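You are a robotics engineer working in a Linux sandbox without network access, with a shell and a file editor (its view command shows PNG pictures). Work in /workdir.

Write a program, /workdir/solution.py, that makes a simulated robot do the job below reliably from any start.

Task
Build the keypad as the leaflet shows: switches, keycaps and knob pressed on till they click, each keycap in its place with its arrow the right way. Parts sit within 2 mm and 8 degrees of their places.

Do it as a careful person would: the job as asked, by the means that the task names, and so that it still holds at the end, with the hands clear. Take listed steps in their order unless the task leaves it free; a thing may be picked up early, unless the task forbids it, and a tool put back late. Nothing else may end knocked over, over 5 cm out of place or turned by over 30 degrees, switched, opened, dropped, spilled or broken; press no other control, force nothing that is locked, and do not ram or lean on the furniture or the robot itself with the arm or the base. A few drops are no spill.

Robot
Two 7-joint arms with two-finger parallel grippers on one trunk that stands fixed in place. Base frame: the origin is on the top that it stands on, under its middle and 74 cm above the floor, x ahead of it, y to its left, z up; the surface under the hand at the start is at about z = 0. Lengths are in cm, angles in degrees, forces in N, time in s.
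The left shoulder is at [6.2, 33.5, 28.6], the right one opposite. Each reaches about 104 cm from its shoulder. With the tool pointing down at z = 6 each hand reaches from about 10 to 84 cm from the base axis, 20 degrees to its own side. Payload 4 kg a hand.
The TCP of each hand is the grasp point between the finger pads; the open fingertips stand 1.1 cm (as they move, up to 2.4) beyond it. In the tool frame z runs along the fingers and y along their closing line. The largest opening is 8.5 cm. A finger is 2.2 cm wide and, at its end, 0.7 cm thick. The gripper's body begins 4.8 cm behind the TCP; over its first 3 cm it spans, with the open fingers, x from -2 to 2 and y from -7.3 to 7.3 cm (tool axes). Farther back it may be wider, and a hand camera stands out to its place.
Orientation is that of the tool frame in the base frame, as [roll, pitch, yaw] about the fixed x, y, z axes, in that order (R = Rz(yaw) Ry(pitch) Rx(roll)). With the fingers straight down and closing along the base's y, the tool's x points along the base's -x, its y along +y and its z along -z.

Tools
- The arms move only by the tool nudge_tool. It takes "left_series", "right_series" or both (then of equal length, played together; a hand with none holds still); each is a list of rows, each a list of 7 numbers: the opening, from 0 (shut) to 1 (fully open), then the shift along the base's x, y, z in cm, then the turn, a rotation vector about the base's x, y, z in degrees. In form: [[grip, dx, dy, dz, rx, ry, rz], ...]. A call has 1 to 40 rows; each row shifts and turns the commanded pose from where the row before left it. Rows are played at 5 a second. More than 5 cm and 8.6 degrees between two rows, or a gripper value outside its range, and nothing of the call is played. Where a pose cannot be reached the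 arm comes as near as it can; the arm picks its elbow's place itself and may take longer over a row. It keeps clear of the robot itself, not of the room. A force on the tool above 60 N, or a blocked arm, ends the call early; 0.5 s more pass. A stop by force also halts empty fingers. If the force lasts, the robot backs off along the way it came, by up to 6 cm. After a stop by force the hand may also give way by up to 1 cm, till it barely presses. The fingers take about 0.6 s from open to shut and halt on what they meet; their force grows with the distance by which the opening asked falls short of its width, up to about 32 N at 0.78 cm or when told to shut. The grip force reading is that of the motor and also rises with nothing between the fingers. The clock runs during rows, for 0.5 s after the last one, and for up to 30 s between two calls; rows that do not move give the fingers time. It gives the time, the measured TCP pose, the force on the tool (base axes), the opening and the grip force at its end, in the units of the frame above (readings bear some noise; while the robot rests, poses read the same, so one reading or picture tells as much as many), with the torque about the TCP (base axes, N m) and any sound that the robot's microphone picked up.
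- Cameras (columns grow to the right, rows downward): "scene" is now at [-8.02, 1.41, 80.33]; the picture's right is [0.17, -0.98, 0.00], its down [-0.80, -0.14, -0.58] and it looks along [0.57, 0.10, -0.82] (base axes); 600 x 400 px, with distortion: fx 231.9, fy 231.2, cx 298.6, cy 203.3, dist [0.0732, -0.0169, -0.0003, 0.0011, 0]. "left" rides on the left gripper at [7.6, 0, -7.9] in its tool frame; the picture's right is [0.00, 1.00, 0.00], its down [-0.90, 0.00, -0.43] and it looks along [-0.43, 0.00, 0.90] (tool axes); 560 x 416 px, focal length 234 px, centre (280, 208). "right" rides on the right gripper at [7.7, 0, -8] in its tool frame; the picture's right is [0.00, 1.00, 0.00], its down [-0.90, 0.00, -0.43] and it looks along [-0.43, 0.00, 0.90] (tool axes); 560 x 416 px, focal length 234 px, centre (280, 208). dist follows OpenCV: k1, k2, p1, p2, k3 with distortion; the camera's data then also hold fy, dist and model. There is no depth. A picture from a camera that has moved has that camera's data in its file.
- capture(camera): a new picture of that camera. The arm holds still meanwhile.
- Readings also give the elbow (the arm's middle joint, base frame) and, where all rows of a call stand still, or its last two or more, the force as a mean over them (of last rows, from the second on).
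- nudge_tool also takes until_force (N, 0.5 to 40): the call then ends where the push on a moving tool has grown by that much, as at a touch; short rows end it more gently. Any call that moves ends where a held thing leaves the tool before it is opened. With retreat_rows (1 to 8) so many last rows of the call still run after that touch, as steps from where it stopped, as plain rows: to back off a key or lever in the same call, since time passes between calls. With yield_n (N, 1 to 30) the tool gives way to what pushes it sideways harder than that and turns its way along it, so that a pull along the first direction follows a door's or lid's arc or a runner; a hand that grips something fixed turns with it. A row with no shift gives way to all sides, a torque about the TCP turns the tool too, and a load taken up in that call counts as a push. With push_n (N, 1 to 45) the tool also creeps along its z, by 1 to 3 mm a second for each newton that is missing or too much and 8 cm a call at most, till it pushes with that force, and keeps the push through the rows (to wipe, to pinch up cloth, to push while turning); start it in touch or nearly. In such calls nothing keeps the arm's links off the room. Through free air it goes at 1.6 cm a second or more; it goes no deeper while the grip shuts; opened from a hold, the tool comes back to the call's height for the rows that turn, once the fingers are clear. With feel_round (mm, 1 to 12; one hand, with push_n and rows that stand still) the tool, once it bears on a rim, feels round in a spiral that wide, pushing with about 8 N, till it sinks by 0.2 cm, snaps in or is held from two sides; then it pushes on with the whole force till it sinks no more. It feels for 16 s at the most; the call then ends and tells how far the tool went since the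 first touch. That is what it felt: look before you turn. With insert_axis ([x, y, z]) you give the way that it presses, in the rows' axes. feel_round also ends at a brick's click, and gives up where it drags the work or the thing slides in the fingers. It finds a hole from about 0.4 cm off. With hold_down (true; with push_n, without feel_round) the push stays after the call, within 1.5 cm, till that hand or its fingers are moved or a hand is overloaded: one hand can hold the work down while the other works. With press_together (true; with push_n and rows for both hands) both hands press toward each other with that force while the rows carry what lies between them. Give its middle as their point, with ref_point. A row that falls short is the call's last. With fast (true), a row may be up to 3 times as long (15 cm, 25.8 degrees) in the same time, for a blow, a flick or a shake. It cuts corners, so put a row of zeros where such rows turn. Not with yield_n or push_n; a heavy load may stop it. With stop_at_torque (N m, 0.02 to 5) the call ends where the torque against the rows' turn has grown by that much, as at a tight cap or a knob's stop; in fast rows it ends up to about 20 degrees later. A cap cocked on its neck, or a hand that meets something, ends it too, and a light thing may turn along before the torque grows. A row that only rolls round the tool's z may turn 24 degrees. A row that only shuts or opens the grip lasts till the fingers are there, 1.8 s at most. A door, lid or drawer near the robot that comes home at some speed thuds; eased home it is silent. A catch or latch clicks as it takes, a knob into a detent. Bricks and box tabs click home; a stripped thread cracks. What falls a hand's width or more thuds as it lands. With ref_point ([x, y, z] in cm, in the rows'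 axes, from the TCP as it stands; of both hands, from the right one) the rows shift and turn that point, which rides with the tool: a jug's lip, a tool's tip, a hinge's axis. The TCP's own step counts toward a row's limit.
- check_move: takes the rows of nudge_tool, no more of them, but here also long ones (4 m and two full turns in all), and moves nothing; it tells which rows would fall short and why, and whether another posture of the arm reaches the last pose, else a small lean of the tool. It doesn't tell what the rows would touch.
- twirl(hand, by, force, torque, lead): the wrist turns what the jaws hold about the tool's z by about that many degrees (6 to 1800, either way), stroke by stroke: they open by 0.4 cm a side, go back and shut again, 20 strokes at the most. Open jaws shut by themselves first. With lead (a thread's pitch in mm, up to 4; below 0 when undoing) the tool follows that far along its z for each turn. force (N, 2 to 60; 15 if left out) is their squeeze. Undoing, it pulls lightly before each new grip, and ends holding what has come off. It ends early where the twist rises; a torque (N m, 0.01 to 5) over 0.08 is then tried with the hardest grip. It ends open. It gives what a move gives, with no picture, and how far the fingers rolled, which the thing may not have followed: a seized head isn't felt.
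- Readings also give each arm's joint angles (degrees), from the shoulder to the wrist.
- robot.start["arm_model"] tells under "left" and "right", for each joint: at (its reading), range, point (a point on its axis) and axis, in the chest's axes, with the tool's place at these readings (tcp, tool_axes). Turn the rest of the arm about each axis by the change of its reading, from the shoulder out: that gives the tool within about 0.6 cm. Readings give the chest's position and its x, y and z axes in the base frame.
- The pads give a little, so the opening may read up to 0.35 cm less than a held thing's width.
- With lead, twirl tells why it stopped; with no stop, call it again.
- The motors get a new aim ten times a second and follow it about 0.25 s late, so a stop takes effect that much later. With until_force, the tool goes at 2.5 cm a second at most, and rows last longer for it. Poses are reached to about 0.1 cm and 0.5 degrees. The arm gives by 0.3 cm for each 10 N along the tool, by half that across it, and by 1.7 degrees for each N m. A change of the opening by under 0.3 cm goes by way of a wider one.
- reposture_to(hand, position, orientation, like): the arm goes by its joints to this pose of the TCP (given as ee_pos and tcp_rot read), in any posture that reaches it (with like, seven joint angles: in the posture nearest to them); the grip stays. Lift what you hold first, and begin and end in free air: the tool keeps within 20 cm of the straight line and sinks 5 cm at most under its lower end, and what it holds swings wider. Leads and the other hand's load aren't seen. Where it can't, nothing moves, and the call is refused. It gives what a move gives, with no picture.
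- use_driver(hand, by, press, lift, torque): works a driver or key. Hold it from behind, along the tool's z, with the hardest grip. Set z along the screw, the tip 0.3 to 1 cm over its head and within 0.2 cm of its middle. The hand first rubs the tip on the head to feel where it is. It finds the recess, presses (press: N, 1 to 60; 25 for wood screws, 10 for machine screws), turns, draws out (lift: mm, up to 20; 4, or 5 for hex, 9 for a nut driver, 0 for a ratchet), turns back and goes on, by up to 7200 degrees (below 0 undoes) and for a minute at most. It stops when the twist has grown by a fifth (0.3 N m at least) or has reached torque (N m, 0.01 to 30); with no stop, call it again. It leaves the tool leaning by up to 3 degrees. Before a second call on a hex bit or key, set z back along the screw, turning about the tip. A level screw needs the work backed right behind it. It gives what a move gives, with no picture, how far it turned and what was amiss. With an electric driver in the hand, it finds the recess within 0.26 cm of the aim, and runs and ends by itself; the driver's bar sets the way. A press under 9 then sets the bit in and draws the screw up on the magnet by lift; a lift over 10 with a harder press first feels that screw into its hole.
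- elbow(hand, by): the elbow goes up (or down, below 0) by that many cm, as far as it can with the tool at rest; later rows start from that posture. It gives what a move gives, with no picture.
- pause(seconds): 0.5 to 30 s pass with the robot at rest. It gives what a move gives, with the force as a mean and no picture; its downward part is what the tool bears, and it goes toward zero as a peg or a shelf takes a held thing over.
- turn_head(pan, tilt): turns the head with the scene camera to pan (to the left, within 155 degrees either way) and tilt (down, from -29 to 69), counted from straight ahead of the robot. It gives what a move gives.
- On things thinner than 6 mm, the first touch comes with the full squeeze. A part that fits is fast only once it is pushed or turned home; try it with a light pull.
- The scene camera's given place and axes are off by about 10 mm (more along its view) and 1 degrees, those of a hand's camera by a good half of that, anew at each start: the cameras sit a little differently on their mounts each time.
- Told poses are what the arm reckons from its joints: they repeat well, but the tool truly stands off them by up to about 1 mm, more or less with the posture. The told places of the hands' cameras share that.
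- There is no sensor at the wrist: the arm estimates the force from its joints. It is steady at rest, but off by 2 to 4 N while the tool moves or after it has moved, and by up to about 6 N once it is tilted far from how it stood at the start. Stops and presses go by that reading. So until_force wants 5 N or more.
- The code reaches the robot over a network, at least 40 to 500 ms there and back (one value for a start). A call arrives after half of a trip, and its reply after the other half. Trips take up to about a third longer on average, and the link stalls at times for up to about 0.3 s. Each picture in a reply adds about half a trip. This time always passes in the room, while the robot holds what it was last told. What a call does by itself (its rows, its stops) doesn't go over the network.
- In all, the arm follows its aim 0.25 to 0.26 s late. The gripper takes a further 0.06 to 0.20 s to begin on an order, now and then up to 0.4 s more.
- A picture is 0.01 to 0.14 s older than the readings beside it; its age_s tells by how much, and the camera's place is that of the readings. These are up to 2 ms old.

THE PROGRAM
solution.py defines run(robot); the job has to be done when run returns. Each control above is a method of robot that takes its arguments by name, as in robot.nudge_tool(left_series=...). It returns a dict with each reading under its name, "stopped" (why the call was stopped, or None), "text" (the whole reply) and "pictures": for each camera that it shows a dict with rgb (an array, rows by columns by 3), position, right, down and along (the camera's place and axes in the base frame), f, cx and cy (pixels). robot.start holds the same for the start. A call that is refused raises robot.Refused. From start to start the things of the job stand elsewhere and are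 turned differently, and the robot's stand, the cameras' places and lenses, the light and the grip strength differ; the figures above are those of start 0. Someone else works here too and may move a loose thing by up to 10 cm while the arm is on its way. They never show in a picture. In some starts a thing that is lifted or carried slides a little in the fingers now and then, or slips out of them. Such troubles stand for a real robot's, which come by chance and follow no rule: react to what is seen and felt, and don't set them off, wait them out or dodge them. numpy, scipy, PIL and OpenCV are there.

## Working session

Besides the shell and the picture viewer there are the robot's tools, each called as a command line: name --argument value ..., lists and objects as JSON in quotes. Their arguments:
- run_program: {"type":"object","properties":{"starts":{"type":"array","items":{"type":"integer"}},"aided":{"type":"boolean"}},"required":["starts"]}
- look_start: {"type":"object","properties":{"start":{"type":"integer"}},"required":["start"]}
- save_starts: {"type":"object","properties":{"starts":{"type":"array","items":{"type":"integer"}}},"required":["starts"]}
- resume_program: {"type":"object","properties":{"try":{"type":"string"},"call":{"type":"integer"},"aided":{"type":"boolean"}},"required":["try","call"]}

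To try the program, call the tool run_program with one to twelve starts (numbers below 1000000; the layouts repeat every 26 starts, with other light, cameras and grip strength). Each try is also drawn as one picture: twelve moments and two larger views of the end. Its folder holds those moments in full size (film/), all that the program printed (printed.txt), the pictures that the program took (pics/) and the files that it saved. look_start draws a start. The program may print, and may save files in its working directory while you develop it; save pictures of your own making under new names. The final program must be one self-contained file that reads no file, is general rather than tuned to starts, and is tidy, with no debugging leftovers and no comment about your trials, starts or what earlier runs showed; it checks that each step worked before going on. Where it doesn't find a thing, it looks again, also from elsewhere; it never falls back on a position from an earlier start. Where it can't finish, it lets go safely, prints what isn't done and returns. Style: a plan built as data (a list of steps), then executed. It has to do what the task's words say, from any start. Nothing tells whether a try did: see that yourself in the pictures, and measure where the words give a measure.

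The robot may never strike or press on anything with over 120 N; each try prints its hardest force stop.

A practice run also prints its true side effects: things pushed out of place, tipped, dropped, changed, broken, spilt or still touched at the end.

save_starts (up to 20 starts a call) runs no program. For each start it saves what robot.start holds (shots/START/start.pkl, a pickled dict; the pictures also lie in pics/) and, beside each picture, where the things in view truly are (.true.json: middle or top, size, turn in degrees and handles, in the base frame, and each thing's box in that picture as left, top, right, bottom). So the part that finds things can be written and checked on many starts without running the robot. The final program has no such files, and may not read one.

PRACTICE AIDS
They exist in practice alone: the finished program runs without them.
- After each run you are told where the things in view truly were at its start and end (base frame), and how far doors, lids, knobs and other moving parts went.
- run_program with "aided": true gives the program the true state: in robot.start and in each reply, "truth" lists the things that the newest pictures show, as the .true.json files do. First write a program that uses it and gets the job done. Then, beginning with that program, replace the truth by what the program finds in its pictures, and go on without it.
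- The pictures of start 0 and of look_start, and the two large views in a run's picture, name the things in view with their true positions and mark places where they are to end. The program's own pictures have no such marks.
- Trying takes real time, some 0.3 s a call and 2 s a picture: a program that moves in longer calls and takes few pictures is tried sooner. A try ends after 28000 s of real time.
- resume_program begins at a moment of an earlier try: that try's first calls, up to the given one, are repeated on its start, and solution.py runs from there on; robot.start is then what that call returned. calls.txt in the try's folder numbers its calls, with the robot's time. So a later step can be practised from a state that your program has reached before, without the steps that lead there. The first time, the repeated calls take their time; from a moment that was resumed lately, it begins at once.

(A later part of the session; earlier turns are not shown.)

View /workdir/dev/g.png

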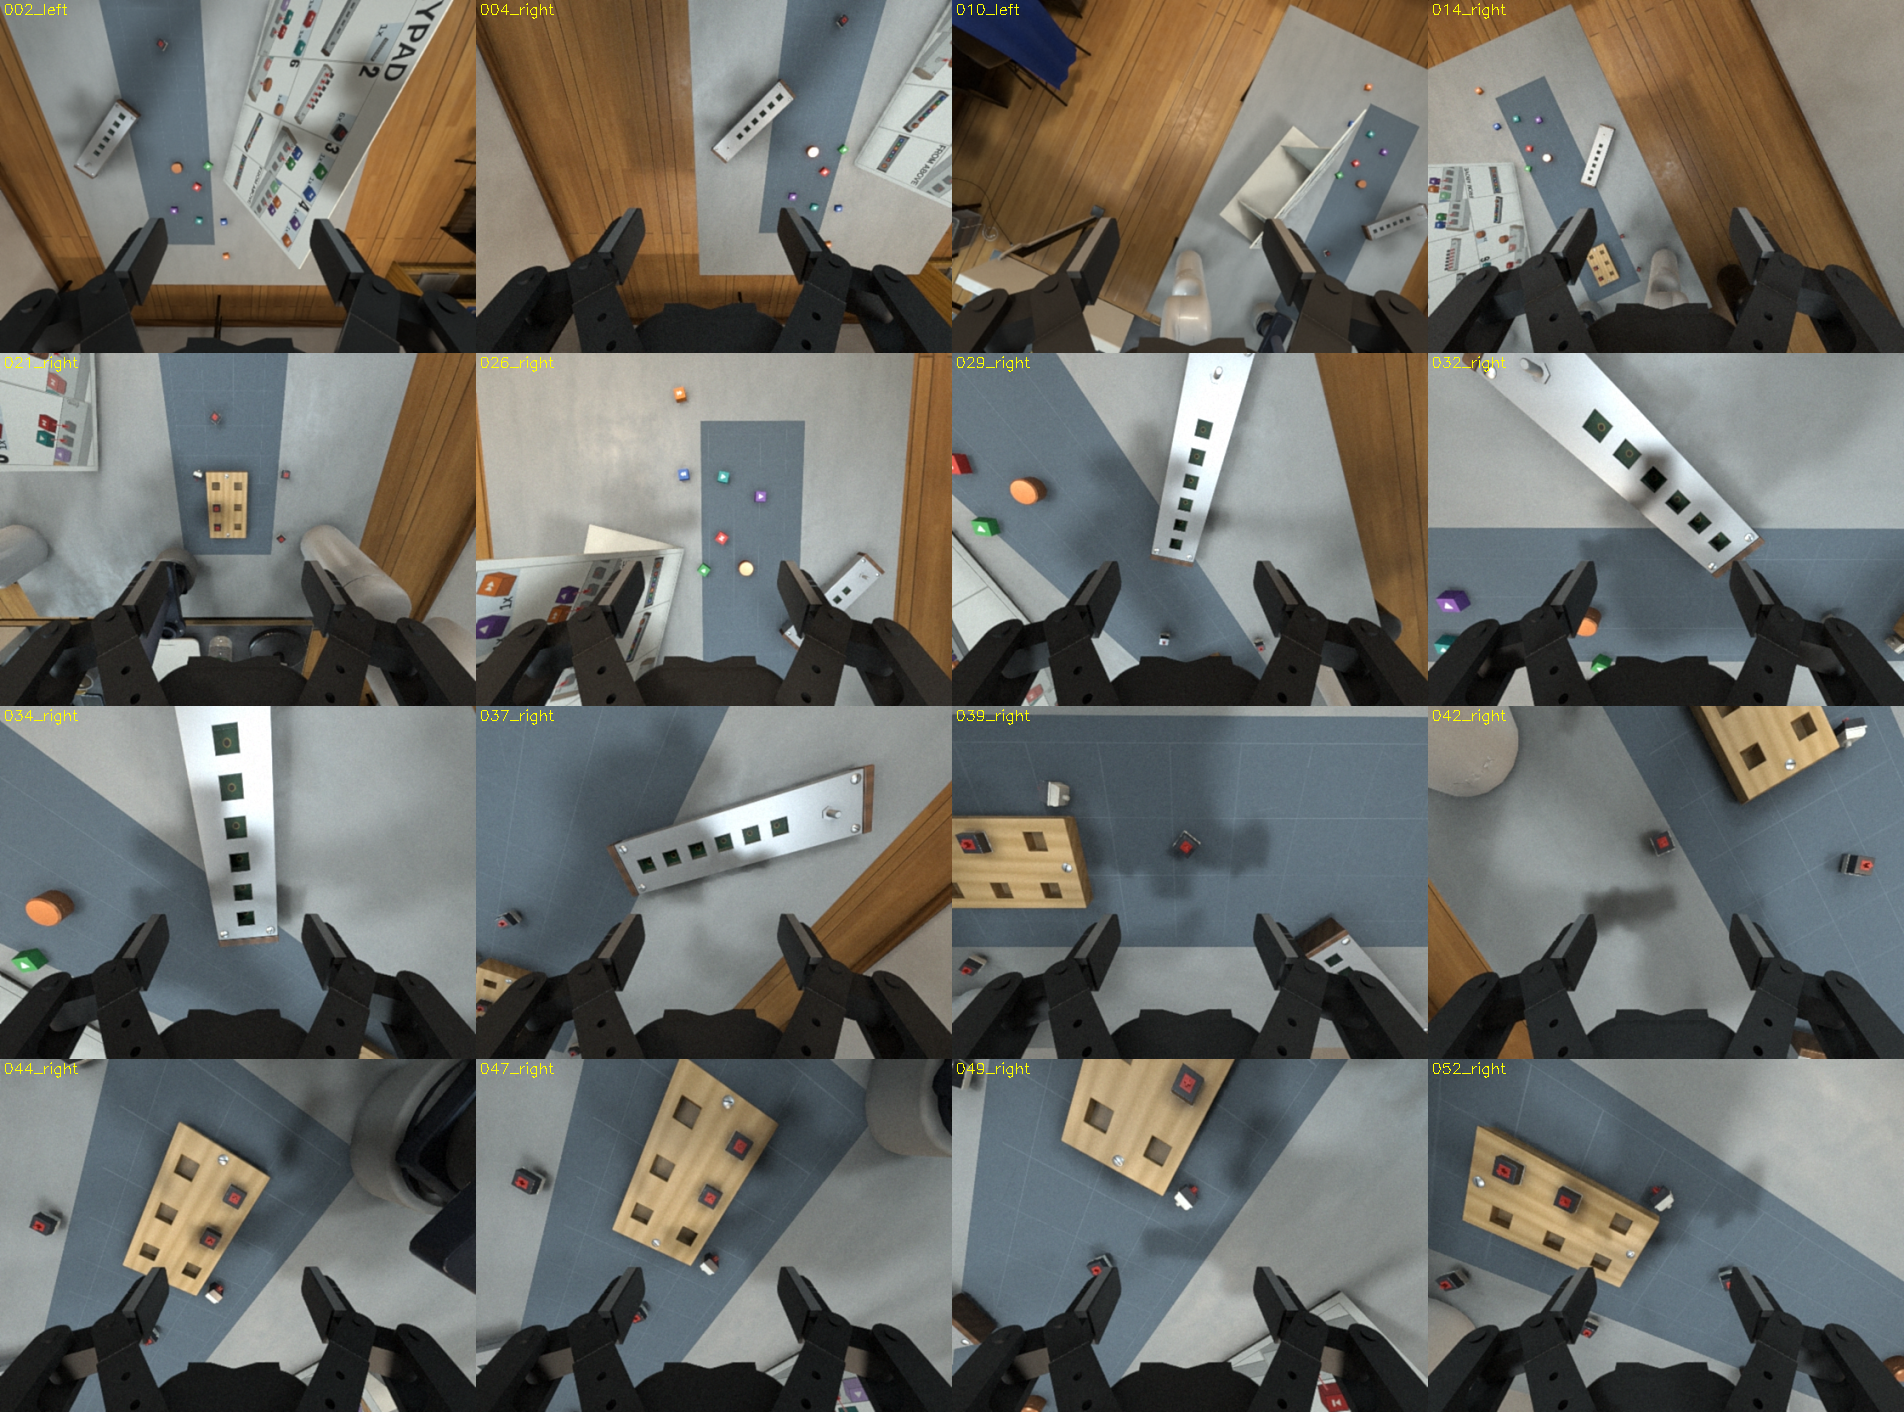

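run_program --starts '[26,28,30,32,33,34,35,36,37,38,40]' --aided true

```text
start 26: the program ran to its end; ended at 125 s after 75 calls; force stops 0; side effects: none; picture: runs/012_start26/film.png
truly, at the start (base frame, cm): keypad case middle [59.0, -15.3, 1.9], turned -121.0 degrees; key switch middle [73.1, -22.3, 1.0], turned -100.0 degrees; blue keycap middle [18.9, 7.5, 0.6], turned -123.0 degrees; key switch middle [68.5, -20.3, 1.0], turned 149.0 degrees; green keycap middle [46.8, 8.3, 0.6], turned -130.0 degrees; key switch middle [60.2, -25.8, 1.8], turned 135.0 degrees; orange keycap middle [12.8, 20.0, 0.6], turned 40.0 degrees; key switch middle [65.1, -45.7, 1.0], turned -104.0 degrees; purple keycap middle [27.0, 21.9, 0.6], turned 15.0 degrees; key switch middle [60.2, -31.8, 1.8], turned 135.0 degrees; teal keycap middle [33.9, 19.0, 0.6], turned -72.0 degrees; key switch middle [57.2, -28.8, 1.8], turned 135.0 degrees; red keycap middle [21.0, -3.2, 0.6], turned -23.0 degrees; copper knob middle [36.3, -3.0, 0.9], turned -74.0 degrees; leaflet middle [33.7, -29.9, 13.3], turned 142.0 degrees
truly, at the end (base frame, cm): keypad case middle [59.0, -15.3, 1.9], turned -121.0 degrees; key switch middle [73.1, -22.3, 1.0], turned -100.0 degrees; blue keycap middle [18.9, 7.5, 0.6], turned -123.0 degrees; key switch middle [68.5, -20.3, 1.0], turned 149.0 degrees; green keycap middle [46.8, 8.3, 0.6], turned -130.0 degrees; key switch middle [60.2, -25.8, 1.8], turned 135.0 degrees; orange keycap middle [12.8, 20.0, 0.6], turned 40.0 degrees; key switch middle [65.1, -45.7, 1.0], turned -104.0 degrees; purple keycap middle [27.0, 21.9, 0.6], turned 15.0 degrees; key switch middle [60.2, -31.8, 1.8], turned 135.0 degrees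; teal keycap middle [33.9, 19.0, 0.6], turned -72.0 degrees; key switch middle [57.2, -28.8, 1.8], turned 135.0 degrees; red keycap middle [21.0, -3.2, 0.6], turned -23.0 degrees; copper knob middle [36.3, -3.0, 0.9], turned -74.0 degrees; leaflet middle [33.7, -29.9, 13.3], turned 142.0 degrees
125.4 145.73233771324158

start 28: the program ran to its end; ended at 130 s after 74 calls; force stops 0; side effects: none; picture: runs/012_start28/film.png
truly, at the start (base frame, cm): keypad case middle [45.7, 5.4, 1.9], turned 1.0 degrees; key switch middle [22.7, -25.0, 1.0], turned 132.0 degrees; blue keycap middle [66.7, 16.9, 0.6], turned 58.0 degrees; key switch middle [25.6, -11.1, 1.0], turned 79.0 degrees; green keycap middle [64.1, 2.7, 0.6], turned 115.0 degrees; key switch middle [42.8, -18.2, 1.0], turned -137.0 degrees; orange keycap middle [58.1, 31.7, 0.6], turned 66.0 degrees; key switch middle [17.0, -35.6, 1.0], turned -116.0 degrees; purple keycap middle [73.9, 26.2, 0.6], turned 111.0 degrees; key switch middle [16.9, -14.7, 0.8], turned 93.0 degrees; teal keycap middle [65.0, 21.6, 0.6], turned 87.0 degrees; key switch middle [36.4, -10.5, 1.0], turned -42.0 degrees; red keycap middle [55.7, 25.5, 0.6], turned -6.0 degrees; copper knob middle [58.2, 17.1, 0.9], turned -88.0 degrees; leaflet middle [30.6, 27.4, 13.3], turned 41.0 degrees
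truly, at the end (base frame, cm): keypad case middle [45.7, 5.4, 1.9], turned 1.0 degrees; key switch middle [22.7, -25.0, 1.0], turned 132.0 degrees; blue keycap middle [66.7, 16.9, 0.6], turned 58.0 degrees; key switch middle [25.6, -11.1, 1.0], turned 79.0 degrees; green keycap middle [64.1, 2.7, 0.6], turned 115.0 degrees; key switch middle [42.8, -18.2, 1.0], turned -137.0 degrees; orange keycap middle [58.1, 31.7, 0.6], turned 66.0 degrees; key switch middle [17.0, -35.6, 1.0], turned -116.0 degrees; purple keycap middle [73.9, 26.2, 0.6], turned 111.0 degrees; key switch middle [16.9, -14.7, 0.8], turned 93.0 degrees; teal keycap middle [65.0, 21.6, 0.6], turned 87.0 degrees; key switch middle [36.4, -10.5, 1.0], turned -42.0 degrees; red keycap middle [55.7, 25.5, 0.6], turned -6.0 degrees; copper knob middle [58.2, 17.1, 0.9], turned -88.0 degrees; leaflet middle [30.6, 27.4, 13.3], turned 41.0 degrees
truly, parts that move: desk lamp switch slides from 0 (shut) to 2 (open) mm: -0 at the start, -0 to -0 on the way, -0 at the end
130.2 156.7248842716217

start 30: the program ran to its end; ended at 155 s after 74 calls; force stops 0; side effects: none; picture: runs/012_start30/film.png
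truly, at the start (base frame, cm): keypad case middle [40.6, 13.6, 1.9], turned 30.0 degrees; key switch middle [66.4, -10.7, 1.0], turned 100.0 degrees; blue keycap middle [15.5, 23.7, 0.6], turned -87.0 degrees; key switch middle [56.1, -14.6, 1.8], turned 135.0 degrees; green keycap middle [20.4, 19.2, 0.6], turned -4.0 degrees; key switch middle [55.5, -1.3, 1.0], turned -11.0 degrees; orange keycap middle [10.0, 20.5, 0.6], turned -108.0 degrees; key switch middle [56.1, -20.6, 1.8], turned 135.0 degrees; purple keycap middle [27.5, 35.7, 0.6], turned -69.0 degrees; key switch middle [53.1, -17.6, 1.8], turned 135.0 degrees; teal keycap middle [31.8, 26.0, 0.6], turned 95.0 degrees; key switch middle [45.7, -18.1, 1.0], turned -61.0 degrees; red keycap middle [11.5, 3.6, 0.6], turned 115.0 degrees; copper knob middle [25.9, 13.5, 0.9], turned 0.0 degrees; leaflet middle [26.9, -19.8, 13.3], turned 137.0 degrees
truly, at the end (base frame, cm): keypad case middle [40.6, 13.6, 1.9], turned 30.0 degrees; key switch middle [66.4, -10.7, 1.0], turned 100.0 degrees; blue keycap middle [15.5, 23.7, 0.6], turned -87.0 degrees; key switch middle [56.1, -14.6, 1.8], turned 135.0 degrees; green keycap middle [20.4, 19.2, 0.6], turned -4.0 degrees; key switch middle [55.5, -1.3, 1.0], turned -11.0 degrees; orange keycap middle [10.0, 20.5, 0.6], turned -108.0 degrees; key switch middle [56.1, -20.6, 1.8], turned 135.0 degrees; purple keycap middle [27.5, 35.7, 0.6], turned -69.0 degrees; key switch middle [53.1, -17.6, 1.8], turned 135.0 degrees; teal keycap middle [31.8, 26.0, 0.6], turned 95.0 degrees; key switch middle [45.7, -18.1, 1.0], turned -61.0 degrees; red keycap middle [16.0, 5.9, 0.6], turned 117.0 degrees; copper knob middle [25.9, 13.5, 0.9], turned 0.0 degrees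; leaflet middle [26.9, -19.8, 13.3], turned 137.0 degrees
154.7 167.28973245620728

start 32: the program ran to its end; ended at 112 s after 72 calls; force stops 0; side effects: none; picture: runs/012_start32/film.png
truly, at the start (base frame, cm): keypad case middle [31.6, -5.9, 1.9], turned 1.0 degrees; key switch middle [36.6, -25.2, 1.0], turned -105.0 degrees; blue keycap middle [67.1, 23.3, 0.6], turned 136.0 degrees; key switch middle [38.2, -28.7, 1.0], turned 52.0 degrees; green keycap middle [47.8, 12.5, 0.6], turned 2.0 degrees; key switch middle [39.2, -18.1, 1.0], turned 0.0 degrees; orange keycap middle [65.8, 34.9, 0.6], turned 3.0 degrees; key switch middle [8.1, -21.9, 1.0], turned -19.0 degrees; purple keycap middle [73.0, 13.0, 0.6], turned -123.0 degrees; key switch middle [17.8, -17.7, 1.8], turned 45.0 degrees; teal keycap middle [68.5, 5.7, 0.6], turned 82.0 degrees; key switch middle [20.7, -14.8, 1.8], turned 45.0 degrees; red keycap middle [55.4, 11.5, 0.6], turned -75.0 degrees; copper knob middle [49.2, 6.7, 0.9], turned -24.0 degrees; leaflet middle [32.5, 27.0, 13.3], turned 48.0 degrees
truly, at the end (base frame, cm): keypad case middle [31.6, -5.9, 1.9], turned 1.0 degrees; key switch middle [36.6, -25.2, 1.0], turned -105.0 degrees; blue keycap middle [67.1, 23.3, 0.6], turned 136.0 degrees; key switch middle [38.2, -28.7, 1.0], turned 52.0 degrees; green keycap middle [47.8, 12.5, 0.6], turned 2.0 degrees; key switch middle [39.2, -18.1, 1.0], turned 0.0 degrees; orange keycap middle [65.8, 34.9, 0.6], turned 3.0 degrees; key switch middle [8.1, -21.9, 1.0], turned -19.0 degrees; purple keycap middle [73.0, 13.0, 0.6], turned -123.0 degrees; key switch middle [17.8, -17.7, 1.8], turned 45.0 degrees; teal keycap middle [68.5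, 5.7, 0.6], turned 82.0 degrees; key switch middle [20.7, -14.8, 1.8], turned 45.0 degrees; red keycap middle [55.4, 11.5, 0.6], turned -75.0 degrees; copper knob middle [49.2, 6.7, 0.9], turned -24.0 degrees; leaflet middle [32.5, 27.0, 13.3], turned 48.0 degrees
111.9 137.68957448005676

start 33: the program ran to its end; ended at 137 s after 71 calls; force stops 0; side effects: none; picture: runs/012_start33/film.png
truly, at the start (base frame, cm): keypad case middle [43.4, -13.9, 1.9], turned 102.0 degrees; key switch middle [44.5, -47.0, 1.0], turned 10.0 degrees; blue keycap middle [31.6, 23.6, 0.6], turned -60.0 degrees; key switch middle [44.3, -35.0, 1.8], turned 90.0 degrees; green keycap middle [31.0, 3.3, 0.6], turned 8.0 degrees; key switch middle [44.3, -30.8, 1.8], turned 90.0 degrees; orange keycap middle [24.0, 28.0, 0.6], turned -98.0 degrees; key switch middle [29.4, -44.3, 1.0], turned -139.0 degrees; purple keycap middle [29.2, 28.0, 0.6], turned -51.0 degrees; key switch middle [24.4, -29.3, 1.0], turned 101.0 degrees; teal keycap middle [36.0, 26.8, 0.6], turned 21.0 degrees; key switch middle [34.1, -28.8, 1.0], turned -101.0 degrees; red keycap middle [48.4, 23.7, 0.6], turned 71.0 degrees; copper knob middle [49.1, 4.7, 0.9], turned 79.0 degrees; leaflet middle [17.7, 1.3, 13.3], turned 89.0 degrees
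truly, at the end (base frame, cm): keypad case middle [43.4, -13.9, 1.9], turned 102.0 degrees; key switch middle [44.5, -47.0, 1.0], turned 10.0 degrees; blue keycap middle [31.6, 23.6, 0.6], turned -60.0 degrees; key switch middle [44.3, -35.0, 1.8], turned 90.0 degrees; green keycap middle [31.0, 3.3, 0.6], turned 8.0 degrees; key switch middle [44.3, -30.8, 1.8], turned 90.0 degrees; key switch middle [29.4, -44.3, 1.0], turned -139.0 degrees; purple keycap middle [29.2, 28.0, 0.6], turned -51.0 degrees; key switch middle [24.4, -29.3, 1.0], turned 101.0 degrees; teal keycap middle [36.0, 26.8, 0.6], turned 21.0 degrees; key switch middle [34.1, -28.8, 1.0], turned -101.0 degrees; red keycap middle [48.4, 23.7, 0.6], turned 71.0 degrees; copper knob middle [49.1, 4.7, 0.9], turned 79.0 degrees; leaflet middle [17.7, 1.3, 13.3], turned 89.0 degrees
136.4 157.37626886367798

start 34: the program ran to its end; ended at 106 s after 71 calls; force stops 0; side effects: none; picture: runs/012_start34/film.png
truly, at the start (base frame, cm): keypad case middle [50.9, 3.8, 1.9], turned -75.0 degrees; key switch middle [56.7, -20.7, 1.0], turned -25.0 degrees; blue keycap middle [37.5, 23.7, 0.6], turned 93.0 degrees; key switch middle [58.1, -15.0, 1.0], turned -84.0 degrees; green keycap middle [41.9, 17.9, 0.6], turned 171.0 degrees; key switch middle [52.3, -16.5, 1.0], turned -69.0 degrees; orange keycap middle [31.5, 27.9, 0.6], turned -170.0 degrees; key switch middle [40.1, -29.2, 1.8], turned 90.0 degrees; purple keycap middle [51.6, 50.1, 0.6], turned -19.0 degrees; key switch middle [40.1, -25.0, 1.8], turned 90.0 degrees; teal keycap middle [51.9, 36.3, 0.6], turned 75.0 degrees; key switch middle [39.8, -3.8, 1.0], turned 178.0 degrees; red keycap middle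 [32.2, 20.1, 0.6], turned 85.0 degrees; copper knob middle [47.8, 22.3, 0.9], turned -151.0 degrees; leaflet middle [16.5, 3.5, 13.3], turned 92.0 degrees
truly, at the end (base frame, cm): keypad case middle [50.9, 3.8, 1.9], turned -75.0 degrees; key switch middle [56.7, -20.7, 1.0], turned -25.0 degrees; blue keycap middle [37.5, 23.7, 0.6], turned 93.0 degrees; key switch middle [58.1, -15.0, 1.0], turned -84.0 degrees; green keycap middle [41.9, 17.9, 0.6], turned 171.0 degrees; key switch middle [52.3, -16.5, 1.0], turned -69.0 degrees; orange keycap middle [31.5, 27.9, 0.6], turned -170.0 degrees; key switch middle [40.1, -29.2, 1.8], turned 90.0 degrees; purple keycap middle [51.6, 50.1, 0.6], turned -19.0 degrees; key switch middle [40.1, -25.0, 1.8], turned 90.0 degrees; teal keycap middle [51.9, 36.3, 0.6], turned 75.0 degrees; key switch middle [39.8, -3.8, 1.0], turned 178.0 degrees; red keycap middle [32.2, 20.1, 0.6], turned 85.0 degrees; copper knob middle [47.8, 22.3, 0.9], turned -151.0 degrees; leaflet middle [16.5, 3.5, 13.3], turned 92.0 degrees
106.1 126.93217706680298

start 35: the program ran to its end; ended at 151 s after 72 calls; force stops 0; side effects: none; picture: runs/012_start35/film.png
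truly, at the start (base frame, cm): keypad case middle [15.1, 3.3, 1.9], turned -113.0 degrees; key switch middle [17.8, 34.8, 1.0], turned 143.0 degrees; blue keycap middle [27.8, -28.3, 0.6], turned 33.0 degrees; key switch middle [20.7, 30.0, 1.8], turned -90.0 degrees; green keycap middle [28.6, -15.4, 0.6], turned 112.0 degrees; key switch middle [20.7, 25.8, 1.8], turned -90.0 degrees; orange keycap middle [18.6, -27.6, 0.6], turned 114.0 degrees; key switch middle [30.8, 36.0, 1.0], turned -65.0 degrees; purple keycap middle [29.4, -41.9, 0.6], turned -147.0 degrees; key switch middle [30.1, 30.0, 1.0], turned -19.0 degrees; teal keycap middle [23.7, -34.0, 0.6], turned 121.0 degrees; key switch middle [24.9, 25.8, 1.8], turned -90.0 degrees; red keycap middle [29.0, -23.9, 0.6], turned -97.0 degrees; copper knob middle [15.5, -14.4, 0.9], turned 81.0 degrees; leaflet middle [48.4, -11.2, 13.3], turned -104.0 degrees
truly, at the end (base frame, cm): keypad case middle [15.1, 3.3, 1.9], turned -113.0 degrees; key switch middle [17.8, 34.8, 1.0], turned 143.0 degrees; blue keycap middle [27.8, -28.3, 0.6], turned 33.0 degrees; key switch middle [20.7, 30.0, 1.8], turned -90.0 degrees; green keycap middle [22.1, -22.0, 0.6], turned 121.0 degrees; key switch middle [20.7, 25.8, 1.8], turned -90.0 degrees; orange keycap middle [18.6, -27.6, 0.6], turned 114.0 degrees; key switch middle [30.8, 36.0, 1.0], turned -65.0 degrees; key switch middle [30.1, 30.0, 1.0], turned -19.0 degrees; teal keycap middle [23.7, -34.0, 0.6], turned 121.0 degrees; key switch middle [24.9, 25.8, 1.8], turned -90.0 degrees; copper knob middle [15.5, -14.4, 0.9], turned 81.0 degrees; leaflet middle [48.4, -11.2, 13.3], turned -104.0 degrees
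150.3 173.22050976753235

start 36: the program ran to its end; ended at 127 s after 72 calls; force stops 0; side effects: none; picture: runs/012_start36/film.png
truly, at the start (base frame, cm): keypad case middle [39.8, 1.7, 1.9], turned 146.0 degrees; key switch middle [71.2, -15.4, 1.0], turned -45.0 degrees; blue keycap middle [9.3, 10.9, 0.6], turned 34.0 degrees; key switch middle [58.3, -8.0, 1.0], turned 26.0 degrees; green keycap middle [38.6, 16.8, 0.6], turned -38.0 degrees; key switch middle [50.1, -17.7, 1.0], turned 115.0 degrees; orange keycap middle [12.5, 13.6, 0.6], turned -104.0 degrees; key switch middle [60.0, -34.3, 1.0], turned 162.0 degrees; purple keycap middle [26.0, 16.3, 0.6], turned -81.0 degrees; key switch middle [52.0, -34.5, 1.0], turned 40.0 degrees; teal keycap middle [22.7, 19.8, 0.6], turned -61.0 degrees; key switch middle [54.7, -23.3, 1.0], turned 18.0 degrees; red keycap middle [20.3, 8.9, 0.6], turned 19.0 degrees; copper knob middle [29.9, -0.6, 0.9], turned -27.0 degrees; leaflet middle [26.5, -22.8, 13.3], turned 148.0 degrees
truly, at the end (base frame, cm): keypad case middle [39.8, 1.7, 1.9], turned 146.0 degrees; key switch middle [71.2, -15.4, 1.0], turned -45.0 degrees; blue keycap middle [9.3, 10.9, 0.6], turned 34.0 degrees; key switch middle [58.3, -8.0, 1.0], turned 26.0 degrees; green keycap middle [38.6, 16.8, 0.6], turned -38.0 degrees; key switch middle [50.1, -17.7, 1.0], turned 115.0 degrees; orange keycap middle [12.5, 13.6, 0.6], turned -104.0 degrees; key switch middle [60.0, -34.3, 1.0], turned 162.0 degrees; purple keycap middle [26.0, 16.3, 0.6], turned -81.0 degrees; teal keycap middle [22.7, 19.8, 0.6], turned -61.0 degrees; key switch middle [54.7, -23.3, 1.0], turned 18.0 degrees; red keycap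 middle [20.3, 8.9, 0.6], turned 19.0 degrees; copper knob middle [29.9, -0.6, 0.9], turned -27.0 degrees; leaflet middle [26.5, -22.8, 13.3], turned 148.0 degrees
126.4 146.05697631835938

start 37: the program ran to its end; ended at 128 s after 73 calls; force stops 0; side effects: none; picture: runs/012_start37/film.png
truly, at the start (base frame, cm): keypad case middle [44.8, -1.6, 1.9], turned 114.0 degrees; key switch middle [75.5, -11.9, 1.0], turned 116.0 degrees; blue keycap middle [23.2, 21.2, 0.6], turned 4.0 degrees; key switch middle [63.1, -21.7, 1.8], turned 135.0 degrees; green keycap middle [24.8, 5.2, 0.6], turned -101.0 degrees; key switch middle [59.3, -12.6, 1.0], turned -122.0 degrees; orange keycap middle [17.3, 14.1, 0.6], turned 22.0 degrees; key switch middle [69.0, -29.5, 1.0], turned 71.0 degrees; purple keycap middle [28.0, 36.3, 0.6], turned 137.0 degrees; key switch middle [51.3, -27.9, 1.0], turned 113.0 degrees; teal keycap middle [17.0, 21.7, 0.6], turned 139.0 degrees; key switch middle [50.0, -23.1, 1.0], turned 34.0 degrees; red keycap middle [20.8, 10.1, 0.6], turned -17.0 degrees; copper knob middle [50.1, 12.6, 0.9], turned -66.0 degrees; leaflet middle [29.0, -27.2, 13.3], turned 140.0 degrees
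truly, at the end (base frame, cm): keypad case middle [44.8, -1.6, 1.9], turned 114.0 degrees; key switch middle [75.5, -11.9, 1.0], turned 116.0 degrees; blue keycap middle [23.2, 21.2, 0.6], turned 4.0 degrees; key switch middle [63.1, -21.7, 1.8], turned 135.0 degrees; green keycap middle [24.8, 5.2, 0.6], turned -101.0 degrees; key switch middle [59.3, -12.6, 1.0], turned -122.0 degrees; orange keycap middle [17.3, 14.1, 0.6], turned 22.0 degrees; key switch middle [69.0, -29.5, 1.0], turned 71.0 degrees; purple keycap middle [28.0, 36.3, 0.6], turned 137.0 degrees; key switch middle [51.3, -27.9, 1.0], turned 113.0 degrees; teal keycap middle [17.0, 21.7, 0.6], turned 139.0 degrees; key switch middle [50.0, -23.1, 1.0], turned 34.0 degrees; red keycap middle [20.8, 10.1, 0.6], turned -17.0 degrees; copper knob middle [50.1, 12.6, 0.9], turned -66.0 degrees; leaflet middle [29.0, -27.2, 13.3], turned 140.0 degrees
127.6 147.72540998458862

start 38: the program ran to its end; ended at 125 s after 75 calls; force stops 0; side effects: none; picture: runs/012_start38/film.png
truly, at the start (base frame, cm): keypad case middle [52.8, -3.4, 1.9], turned 166.0 degrees; key switch middle [76.3, -15.6, 1.0], turned -93.0 degrees; blue keycap middle [9.5, 8.5, 0.6], turned -4.0 degrees; key switch middle [63.1, -21.7, 1.8], turned 135.0 degrees; green keycap middle [17.2, 12.3, 0.6], turned 155.0 degrees; key switch middle [66.3, -10.1, 1.0], turned 31.0 degrees; orange keycap middle [4.3, 18.1, 0.6], turned 101.0 degrees; key switch middle [61.8, -38.7, 1.0], turned -154.0 degrees; purple keycap middle [24.3, 28.0, 0.6], turned 20.0 degrees; key switch middle [58.3, -27.1, 1.0], turned 76.0 degrees; teal keycap middle [32.1, 21.5, 0.6], turned 95.0 degrees; key switch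 middle [57.2, -21.7, 1.8], turned 135.0 degrees; red keycap middle [28.1, 5.8, 0.6], turned -55.0 degrees; copper knob middle [31.3, 9.2, 0.9], turned 25.0 degrees; leaflet middle [29.7, -25.7, 13.3], turned 119.0 degrees
truly, at the end (base frame, cm): keypad case middle [52.8, -3.4, 1.9], turned 166.0 degrees; key switch middle [76.3, -15.6, 1.0], turned -93.0 degrees; blue keycap middle [9.5, 8.5, 0.6], turned -4.0 degrees; key switch middle [63.1, -21.7, 1.8], turned 135.0 degrees; green keycap middle [17.2, 12.3, 0.6], turned 155.0 degrees; key switch middle [66.3, -10.1, 1.0], turned 31.0 degrees; orange keycap middle [4.3, 18.1, 0.6], turned 101.0 degrees; key switch middle [61.8, -38.7, 1.0], turned -154.0 degrees; purple keycap middle [24.3, 28.0, 0.6], turned 20.0 degrees; key switch middle [58.3, -27.1, 1.0], turned 76.0 degrees; teal keycap middle [32.1, 21.5, 0.6], turned 95.0 degrees; key switch middle [57.2, -21.7, 1.8], turned 135.0 degrees; red keycap middle [28.1, 5.8, 0.6], turned -55.0 degrees; copper knob middle [31.3, 9.2, 0.9], turned 25.0 degrees; leaflet middle [29.7, -25.7, 13.3], turned 119.0 degrees
124.6 146.02205729484558

start 40: the program ran to its end; ended at 134 s after 81 calls; force stops 0; side effects: none; picture: runs/012_start40/film.png
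truly, at the start (base frame, cm): keypad case middle [55.1, -15.0, 1.9], turned 101.0 degrees; key switch middle [24.4, -24.1, 1.0], turned 129.0 degrees; blue keycap middle [72.8, -11.6, 0.6], turned 26.0 degrees; key switch middle [25.0, -14.3, 1.8], turned 0.0 degrees; green keycap middle [75.7, -30.0, 0.6], turned -24.0 degrees; key switch middle [41.8, -18.9, 1.0], turned 62.0 degrees; orange keycap middle [86.1, -2.7, 0.6], turned 89.0 degrees; key switch middle [20.8, -10.1, 1.8], turned 0.0 degrees; purple keycap middle [91.1, -18.4, 0.6], turned 36.0 degrees; key switch middle [25.0, -10.1, 1.8], turned 0.0 degrees; teal keycap middle [82.5, -24.1, 0.6], turned 20.0 degrees; key switch middle [47.3, -5.4, 1.0], turned -67.0 degrees; red keycap middle [77.6, -25.1, 0.6], turned -154.0 degrees; copper knob middle [68.7, -23.8, 0.9], turned -64.0 degrees; leaflet middle [55.0, 15.7, 13.3], turned 15.0 degrees
truly, at the end (base frame, cm): keypad case middle [55.1, -15.0, 1.9], turned 101.0 degrees; key switch middle [24.4, -24.1, 1.0], turned 129.0 degrees; blue keycap middle [72.8, -11.6, 0.6], turned 26.0 degrees; key switch middle [25.0, -14.3, 1.8], turned 0.0 degrees; green keycap middle [75.7, -30.0, 0.6], turned -24.0 degrees; orange keycap middle [86.1, -2.7, 0.6], turned 89.0 degrees; key switch middle [20.8, -10.1, 1.8], turned 0.0 degrees; purple keycap middle [91.1, -18.4, 0.6], turned 36.0 degrees; key switch middle [25.0, -10.1, 1.8], turned 0.0 degrees; teal keycap middle [82.5, -24.1, 0.6], turned 20.0 degrees; key switch middle [47.3, -5.4, 1.0], turned -67.0 degrees; red keycap middle [77.6, -25.1, 0.6], turned -154.0 degrees; copper knob middle [68.7, -23.8, 0.9], turned -64.0 degrees; leaflet middle [55.0, 15.7, 13.3], turned 15.0 degrees
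134.2 152.96134042739868
```

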